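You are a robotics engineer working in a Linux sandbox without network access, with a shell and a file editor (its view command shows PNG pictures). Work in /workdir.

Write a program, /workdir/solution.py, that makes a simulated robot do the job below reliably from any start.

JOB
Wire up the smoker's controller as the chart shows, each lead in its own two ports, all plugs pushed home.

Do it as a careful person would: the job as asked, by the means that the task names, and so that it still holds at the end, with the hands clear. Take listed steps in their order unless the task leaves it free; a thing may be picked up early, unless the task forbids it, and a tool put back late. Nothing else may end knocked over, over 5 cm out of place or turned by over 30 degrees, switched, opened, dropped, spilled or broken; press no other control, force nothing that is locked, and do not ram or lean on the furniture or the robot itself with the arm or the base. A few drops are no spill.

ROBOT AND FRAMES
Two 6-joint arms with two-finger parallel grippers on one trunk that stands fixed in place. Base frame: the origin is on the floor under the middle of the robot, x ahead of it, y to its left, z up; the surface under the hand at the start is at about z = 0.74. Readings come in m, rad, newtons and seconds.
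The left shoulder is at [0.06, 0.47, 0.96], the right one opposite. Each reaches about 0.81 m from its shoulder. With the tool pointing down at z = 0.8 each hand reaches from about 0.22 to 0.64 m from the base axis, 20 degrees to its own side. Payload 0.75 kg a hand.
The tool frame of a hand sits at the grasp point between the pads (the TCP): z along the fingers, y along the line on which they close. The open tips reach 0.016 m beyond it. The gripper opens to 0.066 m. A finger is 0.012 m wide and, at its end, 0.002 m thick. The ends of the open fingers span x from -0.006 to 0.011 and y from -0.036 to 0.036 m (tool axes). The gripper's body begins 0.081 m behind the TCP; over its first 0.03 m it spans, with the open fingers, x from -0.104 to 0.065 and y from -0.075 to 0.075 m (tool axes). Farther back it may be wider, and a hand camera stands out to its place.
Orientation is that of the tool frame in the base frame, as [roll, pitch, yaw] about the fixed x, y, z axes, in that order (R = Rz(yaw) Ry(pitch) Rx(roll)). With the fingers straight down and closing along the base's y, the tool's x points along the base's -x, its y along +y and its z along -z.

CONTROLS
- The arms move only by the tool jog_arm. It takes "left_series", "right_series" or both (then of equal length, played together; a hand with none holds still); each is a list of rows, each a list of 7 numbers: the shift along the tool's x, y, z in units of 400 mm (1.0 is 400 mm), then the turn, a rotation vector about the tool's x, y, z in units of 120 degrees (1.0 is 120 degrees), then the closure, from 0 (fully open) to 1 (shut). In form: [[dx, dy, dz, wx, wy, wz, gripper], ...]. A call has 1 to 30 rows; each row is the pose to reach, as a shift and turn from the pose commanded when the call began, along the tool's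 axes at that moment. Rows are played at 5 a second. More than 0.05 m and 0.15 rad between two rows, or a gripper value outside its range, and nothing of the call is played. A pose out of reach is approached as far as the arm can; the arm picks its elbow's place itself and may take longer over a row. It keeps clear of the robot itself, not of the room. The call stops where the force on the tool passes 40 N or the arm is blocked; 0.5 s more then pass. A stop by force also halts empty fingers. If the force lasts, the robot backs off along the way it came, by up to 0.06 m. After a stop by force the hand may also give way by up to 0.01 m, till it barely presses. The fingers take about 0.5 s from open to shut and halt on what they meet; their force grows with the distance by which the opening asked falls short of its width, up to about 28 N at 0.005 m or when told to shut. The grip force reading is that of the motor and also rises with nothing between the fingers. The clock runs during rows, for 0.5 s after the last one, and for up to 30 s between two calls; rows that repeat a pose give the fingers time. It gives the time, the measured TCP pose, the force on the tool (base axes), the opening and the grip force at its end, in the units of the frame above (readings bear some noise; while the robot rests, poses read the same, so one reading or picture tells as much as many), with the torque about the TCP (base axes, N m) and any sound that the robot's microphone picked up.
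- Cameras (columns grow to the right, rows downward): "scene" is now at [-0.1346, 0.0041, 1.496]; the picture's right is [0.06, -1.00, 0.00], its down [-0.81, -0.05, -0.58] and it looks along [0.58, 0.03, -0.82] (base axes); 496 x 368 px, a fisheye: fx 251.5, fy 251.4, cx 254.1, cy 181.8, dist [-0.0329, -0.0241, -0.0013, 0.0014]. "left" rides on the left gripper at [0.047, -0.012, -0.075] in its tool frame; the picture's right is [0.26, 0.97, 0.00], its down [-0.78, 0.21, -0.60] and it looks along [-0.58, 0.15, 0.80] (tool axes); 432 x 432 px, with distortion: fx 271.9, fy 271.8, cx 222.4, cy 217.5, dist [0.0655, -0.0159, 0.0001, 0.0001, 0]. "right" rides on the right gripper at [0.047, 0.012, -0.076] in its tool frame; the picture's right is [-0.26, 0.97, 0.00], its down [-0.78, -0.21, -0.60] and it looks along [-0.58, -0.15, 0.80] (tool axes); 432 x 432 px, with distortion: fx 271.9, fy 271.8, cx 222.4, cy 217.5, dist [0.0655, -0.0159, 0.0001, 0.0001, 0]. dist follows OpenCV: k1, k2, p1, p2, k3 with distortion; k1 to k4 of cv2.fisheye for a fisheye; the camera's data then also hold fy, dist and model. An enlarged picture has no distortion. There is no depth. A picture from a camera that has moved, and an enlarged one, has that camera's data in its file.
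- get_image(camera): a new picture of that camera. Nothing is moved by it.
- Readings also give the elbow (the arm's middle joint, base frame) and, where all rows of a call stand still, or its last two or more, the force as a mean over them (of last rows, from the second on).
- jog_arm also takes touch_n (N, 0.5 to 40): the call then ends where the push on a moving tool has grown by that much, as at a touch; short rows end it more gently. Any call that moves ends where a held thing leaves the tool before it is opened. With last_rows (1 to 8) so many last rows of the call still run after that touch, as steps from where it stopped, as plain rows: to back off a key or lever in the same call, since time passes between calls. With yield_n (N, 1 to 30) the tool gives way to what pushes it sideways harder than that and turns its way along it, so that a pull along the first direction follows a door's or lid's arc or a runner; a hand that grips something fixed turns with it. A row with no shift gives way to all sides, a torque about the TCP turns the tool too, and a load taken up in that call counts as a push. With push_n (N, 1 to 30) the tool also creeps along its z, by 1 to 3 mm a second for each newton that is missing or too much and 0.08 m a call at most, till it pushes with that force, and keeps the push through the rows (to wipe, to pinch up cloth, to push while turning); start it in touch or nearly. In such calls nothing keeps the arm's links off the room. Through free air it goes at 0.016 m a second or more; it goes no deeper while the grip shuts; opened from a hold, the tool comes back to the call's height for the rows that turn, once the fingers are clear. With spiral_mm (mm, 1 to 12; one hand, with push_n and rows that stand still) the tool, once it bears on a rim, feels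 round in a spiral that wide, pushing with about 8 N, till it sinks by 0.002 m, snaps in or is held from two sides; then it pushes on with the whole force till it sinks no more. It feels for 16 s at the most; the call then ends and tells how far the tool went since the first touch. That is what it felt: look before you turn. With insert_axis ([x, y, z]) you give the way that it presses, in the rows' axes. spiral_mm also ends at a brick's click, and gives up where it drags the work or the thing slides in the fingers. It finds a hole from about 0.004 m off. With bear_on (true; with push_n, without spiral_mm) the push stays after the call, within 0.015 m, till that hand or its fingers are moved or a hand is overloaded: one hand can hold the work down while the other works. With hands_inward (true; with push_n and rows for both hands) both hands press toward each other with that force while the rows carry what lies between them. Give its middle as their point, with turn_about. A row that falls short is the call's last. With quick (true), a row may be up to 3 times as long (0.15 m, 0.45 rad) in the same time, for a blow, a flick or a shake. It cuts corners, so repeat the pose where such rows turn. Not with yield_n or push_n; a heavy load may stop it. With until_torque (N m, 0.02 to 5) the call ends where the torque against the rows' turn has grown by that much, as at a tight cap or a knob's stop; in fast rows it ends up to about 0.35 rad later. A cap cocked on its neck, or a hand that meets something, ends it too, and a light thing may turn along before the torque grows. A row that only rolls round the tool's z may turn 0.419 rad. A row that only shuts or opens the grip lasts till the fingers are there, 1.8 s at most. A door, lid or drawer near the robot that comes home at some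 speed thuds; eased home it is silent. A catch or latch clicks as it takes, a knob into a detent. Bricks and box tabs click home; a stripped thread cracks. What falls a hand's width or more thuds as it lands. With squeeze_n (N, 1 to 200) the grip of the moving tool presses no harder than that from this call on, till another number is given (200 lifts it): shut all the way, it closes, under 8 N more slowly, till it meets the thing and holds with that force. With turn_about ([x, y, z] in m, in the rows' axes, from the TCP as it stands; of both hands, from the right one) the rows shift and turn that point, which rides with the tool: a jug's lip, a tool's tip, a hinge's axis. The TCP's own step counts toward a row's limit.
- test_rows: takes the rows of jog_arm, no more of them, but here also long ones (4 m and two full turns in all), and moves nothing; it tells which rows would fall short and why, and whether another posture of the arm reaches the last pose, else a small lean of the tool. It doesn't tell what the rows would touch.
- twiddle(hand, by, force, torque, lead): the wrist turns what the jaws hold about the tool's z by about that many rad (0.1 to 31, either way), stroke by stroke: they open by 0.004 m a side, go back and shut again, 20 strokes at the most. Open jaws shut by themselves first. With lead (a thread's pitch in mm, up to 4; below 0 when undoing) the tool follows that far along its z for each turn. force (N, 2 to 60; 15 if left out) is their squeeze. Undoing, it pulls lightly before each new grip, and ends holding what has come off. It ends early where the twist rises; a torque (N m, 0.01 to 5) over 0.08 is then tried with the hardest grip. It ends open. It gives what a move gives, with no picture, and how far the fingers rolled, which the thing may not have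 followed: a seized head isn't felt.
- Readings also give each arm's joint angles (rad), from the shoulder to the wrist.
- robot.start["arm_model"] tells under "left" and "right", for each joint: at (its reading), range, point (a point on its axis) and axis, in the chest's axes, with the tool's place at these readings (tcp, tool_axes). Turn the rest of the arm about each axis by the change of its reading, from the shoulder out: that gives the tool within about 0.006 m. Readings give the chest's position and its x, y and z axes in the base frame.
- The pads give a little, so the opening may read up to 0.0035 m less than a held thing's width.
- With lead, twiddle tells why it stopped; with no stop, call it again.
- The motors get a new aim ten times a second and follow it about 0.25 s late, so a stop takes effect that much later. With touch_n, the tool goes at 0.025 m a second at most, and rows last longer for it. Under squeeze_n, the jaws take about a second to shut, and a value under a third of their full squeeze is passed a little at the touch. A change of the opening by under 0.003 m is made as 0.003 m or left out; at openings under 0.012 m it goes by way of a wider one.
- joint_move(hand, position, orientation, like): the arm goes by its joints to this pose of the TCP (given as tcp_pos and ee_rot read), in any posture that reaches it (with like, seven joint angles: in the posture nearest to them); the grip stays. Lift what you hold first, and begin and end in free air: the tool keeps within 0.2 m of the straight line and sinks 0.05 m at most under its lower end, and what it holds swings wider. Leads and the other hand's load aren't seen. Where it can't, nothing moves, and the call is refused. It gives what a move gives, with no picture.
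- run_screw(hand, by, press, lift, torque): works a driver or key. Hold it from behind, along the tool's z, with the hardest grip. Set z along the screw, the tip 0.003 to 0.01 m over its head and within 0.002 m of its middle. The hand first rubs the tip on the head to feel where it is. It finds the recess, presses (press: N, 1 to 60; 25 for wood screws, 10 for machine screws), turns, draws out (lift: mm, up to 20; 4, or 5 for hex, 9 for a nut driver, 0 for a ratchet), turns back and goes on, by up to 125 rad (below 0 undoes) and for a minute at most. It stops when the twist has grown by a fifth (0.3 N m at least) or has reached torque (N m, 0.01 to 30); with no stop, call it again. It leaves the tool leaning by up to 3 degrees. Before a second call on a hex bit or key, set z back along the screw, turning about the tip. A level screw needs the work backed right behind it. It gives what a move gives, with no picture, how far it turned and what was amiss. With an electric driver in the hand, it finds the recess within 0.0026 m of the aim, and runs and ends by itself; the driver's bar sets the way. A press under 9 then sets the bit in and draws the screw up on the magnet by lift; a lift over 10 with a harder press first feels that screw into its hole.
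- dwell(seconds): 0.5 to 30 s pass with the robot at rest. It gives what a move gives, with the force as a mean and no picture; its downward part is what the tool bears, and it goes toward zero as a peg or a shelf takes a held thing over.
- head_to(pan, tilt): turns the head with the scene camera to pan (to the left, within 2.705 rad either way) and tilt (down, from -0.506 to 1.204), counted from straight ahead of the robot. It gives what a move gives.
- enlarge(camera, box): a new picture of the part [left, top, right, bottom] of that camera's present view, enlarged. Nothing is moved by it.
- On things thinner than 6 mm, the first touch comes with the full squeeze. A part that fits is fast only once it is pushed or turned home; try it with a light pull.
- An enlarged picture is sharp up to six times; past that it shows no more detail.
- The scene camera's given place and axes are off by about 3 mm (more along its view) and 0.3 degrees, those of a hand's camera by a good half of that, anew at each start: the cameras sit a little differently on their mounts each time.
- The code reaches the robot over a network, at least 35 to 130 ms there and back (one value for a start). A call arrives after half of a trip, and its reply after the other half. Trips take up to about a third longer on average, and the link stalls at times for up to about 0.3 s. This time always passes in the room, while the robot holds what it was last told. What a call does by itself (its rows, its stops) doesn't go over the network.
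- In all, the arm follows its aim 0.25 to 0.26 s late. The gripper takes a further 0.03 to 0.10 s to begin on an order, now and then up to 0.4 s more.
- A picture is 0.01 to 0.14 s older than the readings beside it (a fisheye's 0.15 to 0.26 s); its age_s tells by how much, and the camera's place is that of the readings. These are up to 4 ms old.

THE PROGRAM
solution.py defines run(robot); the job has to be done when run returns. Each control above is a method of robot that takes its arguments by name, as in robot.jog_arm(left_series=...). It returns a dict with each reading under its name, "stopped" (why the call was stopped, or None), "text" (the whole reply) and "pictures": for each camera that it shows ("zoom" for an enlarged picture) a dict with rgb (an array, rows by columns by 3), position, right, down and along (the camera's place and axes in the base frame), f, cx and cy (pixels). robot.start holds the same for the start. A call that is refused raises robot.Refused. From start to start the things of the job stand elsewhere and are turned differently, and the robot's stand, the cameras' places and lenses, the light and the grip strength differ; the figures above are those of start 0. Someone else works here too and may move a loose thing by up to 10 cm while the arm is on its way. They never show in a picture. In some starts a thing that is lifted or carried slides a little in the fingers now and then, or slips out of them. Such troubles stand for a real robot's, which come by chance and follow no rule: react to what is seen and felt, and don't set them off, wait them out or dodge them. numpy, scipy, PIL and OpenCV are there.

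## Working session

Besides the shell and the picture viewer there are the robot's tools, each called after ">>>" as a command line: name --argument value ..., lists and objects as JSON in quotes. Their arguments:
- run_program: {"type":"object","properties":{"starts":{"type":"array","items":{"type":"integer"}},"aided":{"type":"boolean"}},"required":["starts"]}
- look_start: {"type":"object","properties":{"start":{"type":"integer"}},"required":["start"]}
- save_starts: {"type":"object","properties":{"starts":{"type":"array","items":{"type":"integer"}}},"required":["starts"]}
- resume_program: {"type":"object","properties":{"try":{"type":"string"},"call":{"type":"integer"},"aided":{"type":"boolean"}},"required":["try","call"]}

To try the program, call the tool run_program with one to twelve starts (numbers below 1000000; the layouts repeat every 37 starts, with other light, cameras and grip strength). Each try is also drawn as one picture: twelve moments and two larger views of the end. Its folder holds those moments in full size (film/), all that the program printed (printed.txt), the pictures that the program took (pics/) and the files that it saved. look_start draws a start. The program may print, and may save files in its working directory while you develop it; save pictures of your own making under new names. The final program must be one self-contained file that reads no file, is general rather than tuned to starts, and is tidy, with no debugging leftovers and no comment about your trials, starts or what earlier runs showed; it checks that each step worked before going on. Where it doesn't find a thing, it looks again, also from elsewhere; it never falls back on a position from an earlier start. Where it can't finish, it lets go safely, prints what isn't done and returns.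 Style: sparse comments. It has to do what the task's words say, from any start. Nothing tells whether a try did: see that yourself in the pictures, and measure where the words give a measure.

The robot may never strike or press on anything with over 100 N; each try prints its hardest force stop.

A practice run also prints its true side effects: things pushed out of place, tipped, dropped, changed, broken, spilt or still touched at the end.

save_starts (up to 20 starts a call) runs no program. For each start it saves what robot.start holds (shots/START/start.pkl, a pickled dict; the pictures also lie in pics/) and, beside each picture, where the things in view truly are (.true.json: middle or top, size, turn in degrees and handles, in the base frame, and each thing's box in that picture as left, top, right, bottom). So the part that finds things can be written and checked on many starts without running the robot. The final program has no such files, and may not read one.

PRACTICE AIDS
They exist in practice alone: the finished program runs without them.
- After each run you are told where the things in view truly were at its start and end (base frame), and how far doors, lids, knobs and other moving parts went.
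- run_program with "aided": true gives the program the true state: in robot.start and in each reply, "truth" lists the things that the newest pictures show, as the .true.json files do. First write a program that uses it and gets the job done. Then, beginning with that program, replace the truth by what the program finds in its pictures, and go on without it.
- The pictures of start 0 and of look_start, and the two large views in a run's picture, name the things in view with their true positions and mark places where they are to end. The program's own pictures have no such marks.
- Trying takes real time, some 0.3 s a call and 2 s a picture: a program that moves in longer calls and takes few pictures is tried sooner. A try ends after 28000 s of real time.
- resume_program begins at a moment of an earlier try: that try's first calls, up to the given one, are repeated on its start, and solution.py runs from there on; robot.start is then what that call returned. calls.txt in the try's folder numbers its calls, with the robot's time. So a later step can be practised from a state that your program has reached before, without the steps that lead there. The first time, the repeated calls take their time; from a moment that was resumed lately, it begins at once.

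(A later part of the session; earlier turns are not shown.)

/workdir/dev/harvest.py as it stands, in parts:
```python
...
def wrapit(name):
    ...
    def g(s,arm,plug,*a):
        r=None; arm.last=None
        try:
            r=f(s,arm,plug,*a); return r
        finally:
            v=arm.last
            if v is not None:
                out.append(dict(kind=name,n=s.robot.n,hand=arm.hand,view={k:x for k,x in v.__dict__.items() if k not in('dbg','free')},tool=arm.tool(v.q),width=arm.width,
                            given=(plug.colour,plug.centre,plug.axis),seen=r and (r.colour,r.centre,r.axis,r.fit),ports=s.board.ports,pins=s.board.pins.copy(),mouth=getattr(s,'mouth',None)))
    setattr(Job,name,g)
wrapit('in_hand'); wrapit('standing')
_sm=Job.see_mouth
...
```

```bash
cd /workdir; cat > dev/pushes.py <<'E'
import sys,re,glob
for f in sorted(glob.glob(f'/workdir/runs/{sys.argv[1]}_start*/printed.txt')):
    s=f.split('start')[1].split('/')[0]; cur=''
    for l in open(f):
        w=l.split()
        if not w: continue
        nums=lambda t:[float(x) for x in t.split()]
        b=re.findall(r'\[(.*?)\]',l)
        if w[0]=='MOVE':
            port=w[w.index('port')+1]; col=w[3][:3]; pin=14 if col in('yel','gre') else 10; n=w[1]
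        elif w[0]=='dab':
            if cur: print(cur)
            t=nums(b[1]); cur=f'{s}:{n} {col} p{port} ({t[0]:.1f},{t[1]:.1f},{t[2]:.1f})'
        elif w[0]=='push':
            t=nums(b[0]); cur+=f' {pin-t[2]:.1f}'+('S' if 'snap' in l else ''); last=t; F=nums(b[1])
        elif w[0]=='seated':
            t=nums(b[0]); print(cur,f'| {last[0]:.1f},{last[1]:.1f} F{F[0]:.0f},{F[1]:.0f} | {t[0]:.1f},{t[1]:.1f},{t[2]:.1f}'); cur=''
    if cur: print(cur)
E
python3 dev/pushes.py 020
```

```text
0:63 pur p2 (0.2,-1.1,-1.2) 1.2 1.2
0:63 pur p2 (1.5,1.4,-1.1) 5.3 10.1S | 1.1,1.1 F0,2 | 1.0,0.7,-0.3
0:104 pur p9 (-1.1,-1.5,-0.9) 3.8 9.9S | 0.2,1.2 F5,-4 | 0.7,0.1,-4.7
0:139 red p0 (0.0,-1.3,-0.6) 1.0 2.8 7.4S | -0.7,-0.3 F2,0 | -1.7,-1.0,0.3
0:181 red p7 (0.9,-0.2,-0.5) 4.8 9.7S | 0.5,0.6 F-2,7 | -0.4,0.2,-4.3
0:215 ora p6 (0.5,-0.5,-1.5) 4.8 6.4 9.9S | -1.6,0.1 F1,2 | -1.9,-0.5,2.4
0:251 ora p1 (-0.0,0.1,-0.5) 4.3 9.0S | -0.5,0.3 F3,-1 | 0.3,0.4,0.1
0:286 ora p6 (0.3,0.8,-0.4) 2.8 5.8 9.5S | 0.3,1.3 F9,-10 | -2.1,-0.1,2.1
0:322 yel p8 (0.0,-0.2,-1.2) 8.4 13.8S | -1.3,1.1 F6,-6 | 0.1,0.1,-5.7
0:379 yel p8 (-0.7,0.3,-2.4) 8.0 10.6 14.7S | -1.3,0.3 F2,3 | -0.3,0.0,-5.1
0:496 yel p8 (0.8,0.0,-1.1) 7.4 10.1 14.1S | -0.8,1.3 F5,-7 | 0.4,0.2,-6.0
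0:556 yel p3 (-0.1,0.9,-1.2) 1.5 8.9 14.2S | -2.6,-0.1 F5,3 | -0.2,0.1,-0.2
0:590 blu p10 (0.9,-0.8,-2.4) 6.0 7.6 11.3S | -0.4,0.9 F2,-1 | 0.5,1.2,-1.2
0:630 blu p5 (0.4,0.4,-0.8) 3.5 6.0 10.5S | -1.7,0.2 F4,2 | -0.4,0.6,0.1
0:666 gre p4 (0.4,0.7,-1.7) 8.1 14.3S | -0.7,0.1 F4,0 | -0.0,-0.7,-0.2
0:701 gre p11 (1.7,1.0,-0.4) 0.4
0:701 gre p11 (0.3,1.5,0.3) 5.0 9.7 14.3S | -1.9,-0.1 F5,6 | 0.4,-0.0,-3.9
11:60 red p0 (2.6,0.0,-0.8) 4.5 5.3 5.7 6.2 8.6 4.8 5.4 5.7 6.1 22.6 | -8.9,-1.2 F7,-9 | -1.1,-0.6,2.1
11:108 red p0 (0.5,-2.8,0.8) 0.5
11:108 red p0 (0.9,0.4,-1.1) 4.8 9.9S | 0.3,0.3 F5,-2 | 0.5,-0.0,0.1
11:150 red p7 (-0.0,0.3,-0.3) 3.0 9.8S | -1.2,1.3 F1,-0 | -0.9,0.8,0.1
11:186 gre p4 (0.3,0.9,-2.7) 7.6 9.6 11.1 15.7S | -0.2,0.1 F5,-1 | -0.1,0.2,-0.0
11:224 gre p11 (0.8,0.1,-1.6) 2.6 9.8 12.0 14.3 16.7S | -1.3,0.0 F3,-1 | 0.1,-0.1,-0.3
11:262 blu p5 (-0.2,-0.1,-1.4) 5.2 6.9 10.9S | -1.0,0.7 F5,-1 | 0.5,-0.6,-0.8
11:300 blu p10 (0.6,0.3,-1.3) 5.6 10.6S | -0.2,0.2 F4,2 | -1.2,-0.2,-0.1
11:338 yel p3 (-0.1,-1.1,-1.5) 7.9 10.5 15.0S | 0.2,-0.3 F-0,-1 | 0.5,-0.5,-0.5
11:376 yel p8 (0.4,0.7,-1.8) 5.2 9.6 14.6S | -1.2,0.4 F11,10 | 0.0,0.2,0.1
11:413 pur p2 (-0.1,-1.6,0.3) 0.0
11:413 pur p2 (0.9,-1.4,1.8) 0.0
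11:413 pur p2 (0.8,-0.1,0.1) 2.1 5.4 10.2S | -1.4,0.7 F6,-6 | -0.3,0.2,-0.1
11:464 pur p9 (0.2,0.5,0.0) 4.0 4.8 5.3 5.8 14.1S | -2.5,1.1 F-1,0 | -3.0,0.5,-0.7
11:527 ora p1 (-0.5,-0.3,-1.2) 5.4 10.0S | -0.3,-0.1 F6,-8 | -0.3,-0.4,-0.2
11:565 ora p6 (0.4,-0.1,-1.1) 5.2 10.4S | 0.8,-0.6 F-5,5 | 0.6,-0.4,0.2
2:63 red p0 (0.3,-0.5,-2.1) 5.5 10.7S | -0.1,-0.5 F6,-2 | -0.3,-0.4,-0.1
2:98 red p7 (0.4,-0.2,-0.9) 5.5 10.3S | 0.2,-0.1 F2,-3 | -0.5,0.3,0.1
2:135 pur p2 (-0.7,0.7,-0.9) 4.5 10.2S | -1.0,-1.8 F1,3 | -0.3,-0.1,-0.1
2:172 pur p9 (0.2,0.0,-1.8) 4.8 10.0S | -0.7,-0.1 F8,-10 | -1.6,0.2,-2.1
2:208 gre p4 (0.1,0.7,-2.6) 8.8 15.7S | 0.5,-1.0 F0,-2 | 1.0,-1.7,-1.7
2:243 gre p11 (-0.4,0.0,-2.3) 8.8 10.4 11.5 15.1S | -0.1,-0.9 F1,-3 | 0.3,-0.0,-0.8
2:279 blu p5 (0.5,-0.7,-3.0) 6.5 11.5S | 0.3,-0.8 F5,1 | 0.7,-0.2,-1.0
2:314 blu p10 (-0.1,-0.2,-1.4) 5.1 6.3 10.1S | -1.2,-0.9 F4,4 | -1.5,-0.3,0.5
2:351 yel p8 (0.1,0.7,-1.1) 1.5 1.9
2:351 yel p8 (0.4,-0.5,-1.8) 2.2 10.5 15.4S | -1.9,0.3 F4,-2 | -0.6,-0.1,-1.6
2:435 yel p3 (0.1,0.3,-2.6) 2.8 2.8
2:435 yel p3 (0.4,-2.0,-2.6) 2.8 2.9
2:435 yel p3 (0.3,1.7,-3.1) 3.3 3.4 3.7
2:435 yel p3 (-0.9,-0.4,-2.2) 3.8 4.1 4.6 13.0 21.9 26.7
5:63 red p0 (0.2,-0.7,-0.3) 2.8 4.2 9.5S | -2.3,-0.2 F11,-4 | -1.2,-0.6,0.6
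5:97 red p7 (0.3,-1.4,-1.3) 1.4 1.5
5:97 red p7 (0.5,-0.1,-0.3) 3.0 5.9 9.8S | -0.7,0.0 F9,-9 | -1.0,0.3,0.0
5:139 blu p5 (2.5,1.4,-0.4) 0.6
5:139 blu p5 (0.3,-0.0,-0.5) 3.8 6.2 10.1S | -1.4,-0.1 F4,-4 | -0.6,0.5,0.2
5:182 blu p10 (0.6,-0.4,-0.6) 4.9 10.3S | 0.2,0.1 F2,-2 | 0.1,-0.1,0.0
5:218 pur p2 (0.2,1.8,-2.0) 5.3 9.8S | -0.1,1.4 F7,-10 | 1.6,1.3,-0.7
5:255 pur p9 (1.1,0.3,-1.2) 3.3 6.1 10.3S | -0.3,0.6 F8,-10 | 0.4,0.1,-0.1
5:293 gre p4 (0.5,-1.0,-1.1) 7.3 9.9 14.4S | -0.0,0.0 F8,8 | 0.1,0.2,0.1
5:329 gre p11 (-0.5,4.1,-0.4)
5:329 gre p11 (0.9,1.8,-0.5) 0.7
5:329 gre p11 (0.9,0.7,-1.7) 4.8 9.1 10.1 15.1S | 0.0,-0.1 F-3,-7 | 0.3,0.0,-0.5
5:379 yel p8 (-0.6,-0.2,-2.7) 7.8 9.4 12.0 13.7S | -1.8,0.3 F3,-4 | -1.7,0.3,-3.4
5:419 yel p3 (1.5,-0.4,-0.4) 0.4
5:419 yel p3 (-0.6,-0.1,-2.4) 7.6 10.2 14.5S | -3.2,0.1 F8,3 | -0.8,0.2,-0.0
5:486 ora p1 (-0.5,2.7,-0.3) 0.4
5:486 ora p1 (1.8,-2.3,-0.4) 0.6
5:486 ora p1 (0.1,0.1,-1.1) 4.9 9.7S | -0.0,-0.2 F6,-6 | 0.2,-0.4,0.2
5:537 ora p6 (1.1,-0.5,-0.2) 4.9 6.8 8.7 8.9 9.6S | 0.4,-0.1 F-5,8 | -2.0,0.0,4.8
5:575 ora p6 (2.1,-2.3,-0.3)
5:575 ora p6 (1.5,-1.9,0.7) 3.2 5.5 7.1 8.0 8.9S | -1.4,-0.1 F2,-2 | -2.4,-0.6,2.8
5:623 ora p6 (-0.3,-0.3,-0.2) 3.5 6.7 8.7S | -1.1,0.9 F12,-16 | -0.4,0.1,0.9
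7:63 blu p5 (0.2,-0.7,-2.8) 6.0 10.7S | -0.8,-1.1 F3,1 | -0.2,-0.2,-0.4
7:99 blu p10 (0.5,0.9,-0.6) 4.6 10.0S | -0.8,-0.4 F5,2 | -1.1,-0.3,0.3
7:134 yel p8 (0.6,0.1,-1.4) 8.0 14.0S | -0.7,0.4 F2,-2 | -0.7,0.2,-0.2
7:168 yel p3 (0.9,0.2,-0.6) 0.8
7:168 yel p3 (0.6,-1.1,-1.4) 7.8 14.4S | -1.7,-1.3 F3,-0 | -1.0,-0.6,-0.1
7:211 red p0 (2.9,-1.4,-0.2)
7:211 red p0 (0.7,-0.2,-0.8) 3.7 5.3 9.8S | -1.1,-0.3 F6,0 | -1.0,-0.1,0.2
7:253 red p7 (1.1,-0.9,-0.7) 4.5 9.9S | -0.5,-0.7 F2,-0 | -1.1,0.2,0.3
7:289 ora p6 (1.3,0.8,-0.9) 5.1 6.6 10.4S | 0.8,-0.0 F-4,-6 | 0.4,0.1,-4.7
7:324 ora p1 (0.0,-0.7,-0.9) 4.6 10.2S | -1.3,0.1 F3,-4 | -0.5,-0.3,-0.3
7:358 pur p2 (0.8,-2.0,-0.2) 2.2 5.7 10.5S | -2.4,0.1 F5,-2 | -0.9,-0.1,0.2
7:534 pur p9 (1.8,-0.4,0.5) 0.0
7:534 pur p9 (0.6,-2.4,-0.2) 0.2
7:534 pur p9 (0.6,-0.3,1.6) 2.2 5.4 9.2S | -2.1,0.6 F-6,15 | -1.8,0.3,-3.1
7:611 gre p4 (0.5,0.3,-1.2) 1.6 8.6 14.1S | -0.5,-0.6 F6,6 | 0.1,-0.3,-0.4
7:670 gre p11 (-0.3,-0.3,-2.3) 8.2 9.2 9.5 9.8 11.0 11.2 11.7 12.6 14.6 22.1S | -3.4,-1.1 F8,4 | 0.2,0.1,-0.6
9:63 gre p4 (-0.4,-0.0,-2.4) 8.2 10.8 15.1S | -0.2,0.0 F6,1 | 0.2,-0.2,-0.5
9:100 gre p11 (1.2,-0.2,-2.2) 6.0 11.1 15.4S | 0.2,0.6 F-0,-2 | 0.6,0.6,-0.4
9:134 pur p2 (0.9,-1.9,0.0) 4.7 10.2S | 0.1,-0.0 F-3,5 | 1.9,1.6,-1.0
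9:171 pur p9 (1.1,-0.4,-1.0) 5.0 10.8S | 1.0,0.6 F2,-4 | 1.8,-0.8,-0.1
9:208 red p0 (-0.2,-0.5,-1.4) 4.9 10.2S | -0.5,-0.1 F4,-1 | -0.3,-0.2,0.1
9:242 red p7 (1.9,-0.0,-1.0) 5.0 10.6S | 0.9,0.1 F3,-3 | 0.5,0.2,0.1
9:278 yel p8 (0.4,-0.1,-1.9) 8.7 14.4S | -0.6,0.6 F2,-3 | 0.1,-0.0,-4.3
9:314 yel p3 (-1.6,-0.1,-2.2) 5.3 9.6 10.5 12.5 13.5 | -2.8,-0.5 F13,5 | -1.3,-0.2,0.4
9:353 blu p5 (1.4,-0.6,-1.6) 4.6 7.4 11.1S | 1.0,-0.3 F-0,-3 | 0.8,-0.4,-0.0
9:391 blu p10 (-0.1,0.9,-0.6) 5.3 10.5S | -1.0,0.2 F1,-4 | -0.9,-0.0,0.9
9:427 ora p6 (0.0,1.3,-0.7) 3.7 6.6 10.7S | -1.1,-0.0 F2,1 | -0.1,0.3,-3.1
9:464 ora p1 (0.3,0.1,-0.9) 5.3 10.3S | -0.4,0.3 F8,-4 | -0.6,-0.1,-0.1
```

```bash
cd /workdir; for x in "7 670" "11 464" "9 314" "11 60"; do set -- $x; grep -v '^$' runs/020_start$1/printed.txt | sed -n "/MOVE $2/,/seated/p" | grep -v sight | cut -c1-150; done
```

```text
MOVE 670 right green [ 0.2964 -0.213 ] port 11 [40. 0. 0. 0.] 1 
 down [40. 0.] 0.034 [-0.8039 0.9636 -0.2014] [-8.2 -3.3 5.9]
 in hand 6 0.65 [10.4 0.2 17.3] [ 1.1 38.3] 0.0137
 bring 0.13 0.5 30
 in hand 1 0.7312 [10.4 0.2 17.4] [ 1.2 38.3] 0.0137
 ring 0.9302 [-0.801  0.4782 0.9941]
 ring 0.9521 [-0.1444 0.3897 0.4663]
 in hand 1 0.7375 [10.2 0.1 18.3] [ 1.5 38.1] 0.0137
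 dab [0. 0.] [-0.3 -0.3 -2.3]
  push 7 [-1.5 -0.4 5.8] [1.1 0.3 9.5] 
  push 11 [-1.3 -0.4 4.8] [ 2.8 4.3 19.7] 
  push 15 [-1.4 -0.7 4.5] [ 1.9 1.4 22.6] 
  push 19 [-1.5 -0.6 4.2] [ 4.  3.1 25.9] 
  push 24 [-1.8 -0.5 3. ] [ 0.6 -0.7 32.9] 
 in hand 7 0.7937 [ 8.1 0.2 16.9] [ 1.5 41.9] 0.0135
 stands 0.8688 [0.9481 0.5474 0.037 ]
  push 7 [0. 0.7 2.8] [ 0.6 0.4 14.3] 
  push 11 [-0.6 0.3 2.3] [-3.5 -5.5 19.4] 
  push 15 [-0.5061 0.4379 1.373 ] [ 0.7 1.3 25.1] 
  push 19 [-1.0888 -0.2911 -0.571 ] [ 0.9 -2.7 27. ] 
  push 24 [-3.4 -1.1 -8.1] [ 7.9 3.5 26.1] snap
 stands 0.8688 [ 0.6 -0.1 -5.7]
 seated True [ 0.2475 0.1445 -0.5563] [-0.0059 0.0162 -0.9999]
MOVE 464 right purple [ 0.3736 -0.133 ] port 9 [24. 0. 0. 0.] 1 
 down [24. 0.] 0.034 [1.0372 0.8106 0.5827] [0.7 0.7 6. ]
 in hand 1 0.6562 [ 5.2 0.2 10.7] [-0.4 23. ] 0.0139
 bring 0.13 0.5 36
 in hand 1 0.75 [ 4.3 0.1 12.1] [-0.6 26. ] 0.0139
 ring 0.9237 [0.4704 0.4134 1.0116]
 ring 0.8458 [ 3.8 0. -0. ]
 in hand 1 0.7625 [ 4.5 0.1 11.9] [-0.5 24.6] 0.0139
 dab [0. 0.] [0.231 0.464 0.0172]
  push 7 [0.1 0.5 6. ] [-3.5 -2. 13.6] 
  push 11 [0.3 0.8 5.2] [-3.8 -2. 21.2] 
  push 15 [0.2 0.8 4.7] [-4.9 -2.6 27.2] 
  push 19 [0.2 0.8 4.2] [-2.5 0.1 30.5] 
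  push 24 [-2.5 1.1 -4.1] [-1.  0.1 32.1] snap
 stands 0.675 [-0.4 0.  2.6]
 seated True [-3.  0.5 -0.7] [ 0.01  -0.0041 -0.9999]
MOVE 314 right yellow [ 0.3828 -0.224 ] port 3 [32. 30. 0. 0.] 1 
 down [32. 30.] 0.0421 [ 0.1708 -0.394 -1.043 ] [2.1 4.2 3.8]
 in hand 7 0.7562 [ 6.3 0.1 12.6] [-0. 32.9] 0.0137
 bring 0.13 0.5 38
 in hand 1 0.8 [ 6.4 0.3 12.3] [-1.7 33.4] 0.0137
 ring 0.9681 [ 1.3201 0.4379 -1.5783]
 ring 0.9361 [ 0.3786 0.5241 -0.3896]
 in hand 1 0.7688 [ 6.5 0.4 12.1] [-1.3 32.8] 0.0137
 dab [0. 0.] [-1.6 -0.1 -2.2]
  push 7 [-1.6 -0.7 8.7] [4.3 2. 7.9] 
  push 11 [-2. -0.7 4.4] [ 9.8 7.3 13.4] 
  push 15 [-2.4 -0.6 3.5] [ 6.2 -0.3 22.7] 
  push 19 [-3. -0.7 1.5] [ 8.2 0.2 26.1] 
  push 24 [-2.8 -0.5 0.5] [13.  4.6 31.1] 
 stands 0.8812 [2.1 0.5 0.9]
 seated True [-1.257 -0.1761 0.3943] [ 0.01  0.0108 -0.9999]
MOVE 60 left red [0.4166 0.283 ] port 0 [ 40.  0. 20. -40.] 1 
 down [40. 0.] 0.034 [-0.2274 0.5242 0.3203] [-10.9  8.8  7.4]
 in hand 1 0.5687 [ 2.1 0.8 12.5] [-0. 38.4] 0.0139
 lay 45 30 0 0.17 35 11
 in hand 1 0.7063 [ 2.4 0.7 11.4] [ 0.4 38.4] 0.0139
 ring 0.9621 [ 1.9379 1.2181 -0.8182]
 ring 0.9198 [0.852 0.9704 0.0093]
 in hand 1 0.7625 [ 2.3 0.7 11.6] [ 0.6 39.7] 0.0139
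 dab [0. 0.] [ 2.6 0. -0.8]
  push 7 [2. 1. 5.5] [ 4.9 -3.2 13. ] 
  push 11 [2.2 1.1 4.7] [-7.8 8. 23. ] 
  push 15 [2.2 1.1 4.3] [-11.3 10.9 27.7] 
  push 19 [2.1 1.2 3.8] [-2.6 3.1 30.7] 
  push 24 [2.3 1.2 1.4] [-0.1 0.2 35.7] 
 in hand 7 0.5375 [ 0.3 0.7 10. ] [ 0.4 32.4] 0.0136
 stands 0.8875 [-2.2 -1.8 1.1]
  push 7 [-0. -1.  5.2] [ 2.9 -5. 13.6] 
  push 11 [-0.5 -1.  4.6] [-0.1 -0.1 17.6] 
  push 15 [-0.8 -1.6 4.3] [ 2.9 -3.6 23.2] 
  push 19 [-1.2 -1.8 3.9] [-4.5 5. 28.6] 
  push 24 [ -8.9 -1.2 -12.6] [ 7.3 -8.9 23.8] 
 stands 0.8562 [ 0.7 0.7 -3.2]
 seated False [-1.1 -0.6 2.1] [ 0.0275 -0.0081 -0.9996]
```

```bash
cd /workdir; for x in "7 394 586" "0 417 461" "2 396 435"; do set -- $x; grep -v '^$' runs/020_start$1/printed.txt | sed -n "/MOVE $2/,/MOVE $3/p" | grep -v 'survey\|inspect\|push\|dab\|ring\|MARK\|options' | cut -c1-150; done
```

```text
MOVE 394 right purple [ 0.3874 -0.019 ] port None [0. 0. 0. 0.] -1 
 sight 2 0.857 0.8688 [ 0.384 -0.0182 0.7489] [-0.7903 0.5366 -0.2956]
 sight 3 0.9362 0.8562 [ 0.3849 -0.0188 0.7531] [-0.7647 0.5051 -0.4001]
 sight 3 0.95 0.8688 [ 0.3846 -0.0191 0.7545] [-0.7416 0.5038 -0.4429]
 down [0. 0.] 0.034 [ 0.346  0.0419 -0.3266] [2.3 6.3 4.1]
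 in hand 1 0.6438 [-1.4 0.1 10.1] [-0.3912 -1.9983] 0.0137
 set down 1.8685 [ 0.2834 -0.0724 0.7475] [-0.7704 -0.6375 0.  ]
MOVE 420 right purple [ 0.3224 -0.064 ] port None [-20.  0.  0.  0.] -1 
 sight 2 0.7997 0.4813 [ 0.3159 -0.062  0.7482] [-0.9701 -0.2425 -0.01 ]
 sight 2 0.7264 0.3812 [ 0.3185 -0.0618 0.7572] [-0.9988 -0.048 -0.0077]
Trying again: the purple plug is not in plain view.
MOVE 433 right purple [ 0.3224 -0.064 ] port None [ 0. 15. 0. 0.] 1 
 sight 3 0.9525 0.7625 [ 0.3214 -0.0622 0.7523] [-0.9962 -0.0869 0.0041]
 sight 3 0.9531 0.6438 [ 0.3211 -0.0618 0.7542] [-0.9978 -0.0664 -0.0008]
 sight 3 0.9379 0.6375 [ 0.3205 -0.0618 0.7556] [-0.9983 -0.0565 -0.0117]
 down [ 0. 15.] 0.0372 [0.7212 0.3524 0.1595] [10.2 13.9 -5.7]
 in hand 7 0.4875 [ 3.2 -0.4 16. ] [2.7 2.8] 0.0137
 set down 2.1 [ 0.2773 -0.0776 0.7475] [-0.7957 -0.6058 -0.0001]
MOVE 458 right purple [ 0.3184 -0.067 ] port 9 [24. 45. 0. 0.] 1 
 sight 3 0.9368 0.8812 [ 0.3176 -0.0653 0.7513] [-0.9194 -0.1174 -0.3754]
 sight 3 0.9573 0.8375 [ 0.3179 -0.0651 0.7513] [-0.9896 -0.1215 -0.0769]
 sight 3 0.9219 0.8313 [ 0.3241 -0.0621 0.75 ] [-0.9898 -0.1424 0.0102]
Trying again: the purple plug has moved.
MOVE 473 right purple [ 0.3244 -0.066 ] port None [ 0. 15. 0. 0.] 1 
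 sight 3 0.9587 0.8438 [ 0.3225 -0.0651 0.7495] [-0.9946 -0.1041 0.0031]
 sight 3 0.9563 0.8063 [ 0.3228 -0.0648 0.7491] [-0.9909 -0.102 -0.0879]
 sight 3 0.9436 0.7562 [ 0.3219 -0.0648 0.7533] [-0.9501 -0.092 -0.2981]
 down [ 0. 15.] 0.0372 [ 0.8269 -0.4263 -0.471 ] [ -6.8 -10.9  4.4]
 in hand 7 0.6875 [6.4 0. 9.3] [-0.7 7.9] 0.0137
 set down 2.8 [ 0.3353 -0.1365 0.7475] [-0.49  -0.8717 -0.  ]
MOVE 497 right purple [ 0.3494 -0.12 ] port 9 [24. 45. 0. 0.] 1 
 sight 2 0.9268 0.8562 [ 0.3465 -0.1187 0.7532] [-0.7379 -0.5145 -0.4368]
 sight 3 0.9429 0.7875 [ 0.3466 -0.1185 0.7517] [-0.833 -0.5532 -0.01 ]
Trying again: the purple plug has moved.
MOVE 510 right purple [ 0.3494 -0.12 ] port None [0. 0. 0. 0.] 1 
 sight 3 0.9449 0.7875 [ 0.347 -0.119  0.7485] [-0.8489 -0.5285 0.0104]
 sight 3 0.9427 0.7688 [ 0.3475 -0.1183 0.7483] [-0.8427 -0.5382 -0.0172]
 sight 3 0.9401 0.8063 [ 0.3466 -0.1185 0.752 ] [-0.8194 -0.5431 -0.1835]
 down [0. 0.] 0.034 [0.1769 0.7292 0.2223] [-8.5 -9.6 4.5]
 in hand 1 0.6937 [ 5.3 -0.  9.7] [ 0.2 16. ] 0.0137
 set down 3.1 [ 0.2712 -0.0827 0.7475] [-0.7685 -0.6399 -0.  ]
MOVE 534 left purple [ 0.3204 -0.059 ] port 9 [ 24. 45. -20.  0.] 1 
 sight 3 0.9418 0.8187 [ 0.3179 -0.0592 0.7491] [-0.9542 -0.0906 -0.285 ]
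 sight 3 0.9433 0.7375 [ 0.3172 -0.0597 0.7514] [-0.9828 -0.1847 0.0046]
 sight 3 0.934 0.875 [ 0.318 -0.0593 0.7517] [-0.9447 -0.0829 -0.3174]
 down [24. 45.] 0.0502 [-0.1 1.2 -2.3] [ 13.5 -26.1 -5.6]
 in hand 7 0.7688 [8.8 0.3 7.7] [ 3.4 29.1] 0.0137
 in hand 1 0.75 [8.6 0.3 7.9] [ 3.2 29.8] 0.0137
 in hand 1 0.7562 [8.7 0.3 7.8] [ 3. 29.5] 0.0137
 in hand 1 0.775 [8.5 0.2 7.6] [ 1.6 30.1] 0.0137
 stands 0.6875 [ 0.7 -0. -3.7]
 seated True [-1.8 0.3 -3.1] [ 0.0063 -0.0161 -0.9998]
MOVE 586 right green [ 0.2374 -0.526 ] port None [40. 15. 0. 0.] -1 
MOVE 417 right yellow [ 0.4531 -0.196 ] port None [-20.  0.  0.  0.] 1 
 sight 3 0.9503 0.8812 [ 0.4472 -0.1934 0.7543] [-0.6562 -0.7284 -0.1972]
 sight 3 0.8398 0.8562 [ 0.4466 -0.1932 0.754 ] [-0.5713 -0.7063 -0.418 ]
 sight 2 0.8722 0.7875 [ 0.4464 -0.1933 0.7535] [0.5646 0.7049 0.4294]
Trying again: the right arm does not reach there.
MOVE 431 right yellow [ 0.4531 -0.196 ] port None [ 20. -15.  0.  0.] -1 
 sight 3 0.9453 0.875 [ 0.4479 -0.1937 0.7561] [-0.5654 -0.6899 -0.452 ]
Trying again: the right wrist would have to swing round.
MOVE 441 right yellow [ 0.4531 -0.196 ] port None [ 0. -30.  0.  0.] -1 
 sight 3 0.9354 0.725 [ 0.447 -0.1935 0.7523] [-0.5383 -0.8426 -0.0173]
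Trying again: the right arm does not reach there.
MOVE 451 right yellow [ 0.4531 -0.196 ] port None [40. 15. 0. 0.] -1 
 sight 3 0.9405 0.8812 [ 0.4473 -0.193  0.7551] [-0.5658 -0.6964 -0.4414]
Trying again: the yellow plug cannot be taken that way.
MOVE 461 right yellow [ 0.5204 -0.0201] port 8 [ 40.  0. -10. 50.] 1 UNPLUG
MOVE 396 right yellow [ 0.4439 -0.073 ] port None [-20.  0.  0.  0.] 1 
 sight 3 0.9415 0.8438 [ 0.439 -0.071  0.7568] [-0.8359 -0.5456 -0.0603]
 sight 3 0.8882 0.9 [ 0.438 -0.0713 0.7578] [-0.6721 -0.5237 -0.5235]
 sight 2 0.8507 0.5188 [ 0.4429 -0.0674 0.7577] [0.7713 0.5699 0.2832]
Trying again: the right arm does not reach there.
MOVE 412 right yellow [ 0.4439 -0.073 ] port None [ 20. -15.  0.  0.] -1 
 sight 3 0.9275 0.7312 [ 0.439 -0.0714 0.755 ] [-0.7596 -0.6502 -0.0141]
 sight 3 0.9441 0.5875 [ 0.4387 -0.0714 0.7547] [-0.7642 -0.6449 -0.0085]
 sight 3 0.9463 0.5437 [ 0.439 -0.0709 0.7543] [-0.7548 -0.6559 -0.0068]
 down [ 20. -15.] 0.0372 [ 0.2581 -0.598 -1.1127] [-2.7 -2.  3.6]
 in hand 7 0.625 [1.7 0.1 7.4] [-0.  8.3] 0.0136
 set down 1.7221 [ 0.3099 -0.055  0.7475] [-0.9398 -0.3417 -0.  ]
MOVE 435 right yellow [ 0.3209 -0.048 ] port 3 [ 24. -15.  0.  0.] 1 
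```

```bash
cd /workdir; python3 - <<'E'
import re,glob,numpy as np
for f in sorted(glob.glob('/workdir/runs/020_start*/printed.txt')):
    out=[];R=[]
    for l in open(f):
        w=l.split()
        if not w: continue
        if w[0]=='MOVE': R=[]; n=w[1]
        if w[0]=='ring': R.append((float(w[1]),np.array([float(x) for x in re.findall(r'\[(.*?)\]',l)[0].split()])))
        if w[0]=='seated' and len(R)>1:
            t=np.array([float(x) for x in re.findall(r'\[(.*?)\]',l)[0].split()])
            d=R[1][1]-R[0][1]
            out.append(f'{R[0][0]:.2f}/{R[1][0]:.2f}({d[0]:.1f},{d[1]:.1f},{d[2]:.1f})>({t[0]:.1f},{t[1]:.1f})')
    print(*out)
E
```

```text
0.97/0.94(-0.8,-0.5,0.6)>(1.0,0.7) 0.95/0.95(-0.1,-0.1,0.1)>(0.7,0.1) 0.97/0.81(-0.1,0.2,0.2)>(-1.7,-1.0) 0.95/0.95(1.2,-0.2,-0.3)>(-0.4,0.2) 0.90/0.95(0.5,0.5,-0.2)>(-1.9,-0.5) 0.97/0.96(-0.4,-0.0,0.4)>(0.3,0.4) 0.96/0.95(0.4,0.1,-0.2)>(-2.1,-0.1) 0.95/0.95(0.8,-0.0,-0.6)>(0.1,0.1) 0.95/0.96(-0.1,-0.1,-0.3)>(-0.3,0.0) 0.95/0.95(0.5,-0.1,-0.1)>(0.4,0.2) 0.97/0.95(-1.9,0.3,1.1)>(-0.2,0.1) 0.95/0.97(0.1,-0.1,0.1)>(0.5,1.2) 0.97/0.96(-0.8,0.3,0.5)>(-0.4,0.6) 0.97/0.97(-0.0,0.3,0.2)>(-0.0,-0.7) 0.95/0.94(0.7,-0.2,-0.4)>(0.4,-0.0)
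0.96/0.92(-1.1,-0.2,0.8)>(-1.1,-0.6) 0.97/0.91(-1.1,-0.5,0.7)>(0.5,-0.0) 0.95/0.91(0.8,-0.3,0.0)>(-0.9,0.8) 0.97/0.96(-1.6,-0.6,1.2)>(-0.1,0.2) 0.92/0.91(1.0,-0.0,-0.6)>(0.1,-0.1) 0.97/0.87(-0.9,0.8,0.9)>(0.5,-0.6) 0.93/0.91(1.3,-0.0,-0.4)>(-1.2,-0.2) 0.96/0.95(0.0,0.2,0.5)>(0.5,-0.5) 0.92/0.90(0.8,-0.3,-0.4)>(0.0,0.2) 0.97/0.95(-1.0,0.3,0.9)>(-0.3,0.2) 0.92/0.85(3.3,-0.4,-1.0)>(-3.0,0.5) 0.97/0.91(-0.9,-0.2,1.0)>(-0.3,-0.4) 0.93/0.95(0.4,0.1,-0.1)>(0.6,-0.4)
0.95/0.93(0.0,0.2,0.5)>(-0.3,-0.4) 0.91/0.92(0.3,0.3,-0.4)>(-0.5,0.3) 0.96/0.94(-0.1,-0.2,0.5)>(-0.3,-0.1) 0.96/0.90(2.0,0.1,-0.9)>(-1.6,0.2) 0.97/0.96(-0.3,0.9,0.8)>(1.0,-1.7) 0.93/0.93(1.1,-0.3,-0.8)>(0.3,-0.0) 0.97/0.95(-1.1,0.2,0.9)>(0.7,-0.2) 0.93/0.91(2.1,-0.3,-0.9)>(-1.5,-0.3) 0.94/0.93(0.8,0.2,-0.5)>(-0.6,-0.1)
0.97/0.91(-1.2,-0.1,0.7)>(-1.2,-0.6) 0.96/0.93(0.5,-0.3,-0.2)>(-1.0,0.3) 0.97/0.93(-0.7,0.1,0.8)>(-0.6,0.5) 0.96/0.93(1.2,0.0,-0.1)>(0.1,-0.1) 0.97/0.94(-0.5,-0.3,1.0)>(1.6,1.3) 0.91/0.94(-0.1,-0.4,0.1)>(0.4,0.1) 0.97/0.94(-0.2,0.1,0.2)>(0.1,0.2) 0.94/0.94(0.1,0.2,0.1)>(0.3,0.0) 0.93/0.93(1.1,-0.3,-0.7)>(-1.7,0.3) 0.97/0.93(-1.0,-0.1,1.0)>(-0.8,0.2) 0.97/0.94(-1.0,-0.7,0.7)>(0.2,-0.4) 0.95/0.94(1.2,0.1,-0.7)>(-2.0,0.0) 0.54/0.46(24.7,-0.8,-16.8)>(-2.4,-0.6) 0.49/0.42(-4.6,-0.9,3.4)>(-0.4,0.1)
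0.97/0.95(-0.8,0.5,1.1)>(-0.2,-0.2) 0.93/0.89(1.5,-0.2,-0.6)>(-1.1,-0.3) 0.93/0.96(1.0,-0.0,-0.5)>(-0.7,0.2) 0.96/0.89(-1.6,0.2,0.8)>(-1.0,-0.6) 0.97/0.92(-0.2,0.0,0.3)>(-1.0,-0.1) 0.94/0.91(1.6,0.0,-0.7)>(-1.1,0.2) 0.93/0.92(0.3,0.2,-0.1)>(0.4,0.1) 0.97/0.89(-1.3,0.0,0.6)>(-0.5,-0.3) 0.97/0.95(-0.9,0.3,0.6)>(-0.9,-0.1) 0.94/0.92(2.2,-0.4,-1.0)>(-1.8,0.3) 0.97/0.95(-0.2,0.0,0.3)>(0.1,-0.3) 0.93/0.95(0.7,-0.1,-0.5)>(0.2,0.1)
0.97/0.95(-0.6,0.4,1.0)>(0.2,-0.2) 0.94/0.92(0.5,-0.4,-0.0)>(0.6,0.6) 0.97/0.96(-0.7,-0.3,0.3)>(1.9,1.6) 0.93/0.96(0.0,0.2,-0.3)>(1.8,-0.8) 0.97/0.93(-1.3,-0.3,0.7)>(-0.3,-0.2) 0.93/0.88(0.5,0.1,-0.5)>(0.5,0.2) 0.94/0.94(1.2,-0.4,-0.8)>(0.1,-0.0) 0.97/0.94(-0.9,0.1,1.2)>(-1.3,-0.2) 0.97/0.95(-0.6,0.7,1.0)>(0.8,-0.4) 0.94/0.90(2.6,-0.1,-1.4)>(-0.9,-0.0) 0.91/0.92(1.1,0.5,-0.7)>(-0.1,0.3) 0.97/0.92(-1.3,-0.3,1.2)>(-0.6,-0.1)
```

```bash
cd /workdir; sed -i "s/wrapit('in_hand'); wrapit('standing')/wrapit('in_hand'); wrapit('standing'); wrapit('sight')/; s/out.append(dict(kind=name,/out.append(dict(kind=name,args=a,/" dev/harvest.py
(for s in 0 2 5; do OMP_NUM_THREADS=1 python3 dev/harvest.py 020 $s | tail -1; done) > /tmp/h1 2>&1 &
(for s in 7 9 11; do OMP_NUM_THREADS=1 python3 dev/harvest.py 020 $s | tail -1; done) > /tmp/h2 2>&1; wait; cat /tmp/h1 /tmp/h2; cp -r src /tmp/src020
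```

```text
125 742 136.9634997844696
80 504 74.93612313270569
104 666 90.88458704948425
118 722 130.97303891181946
84 499 76.74596500396729
98 600 88.99134874343872
```

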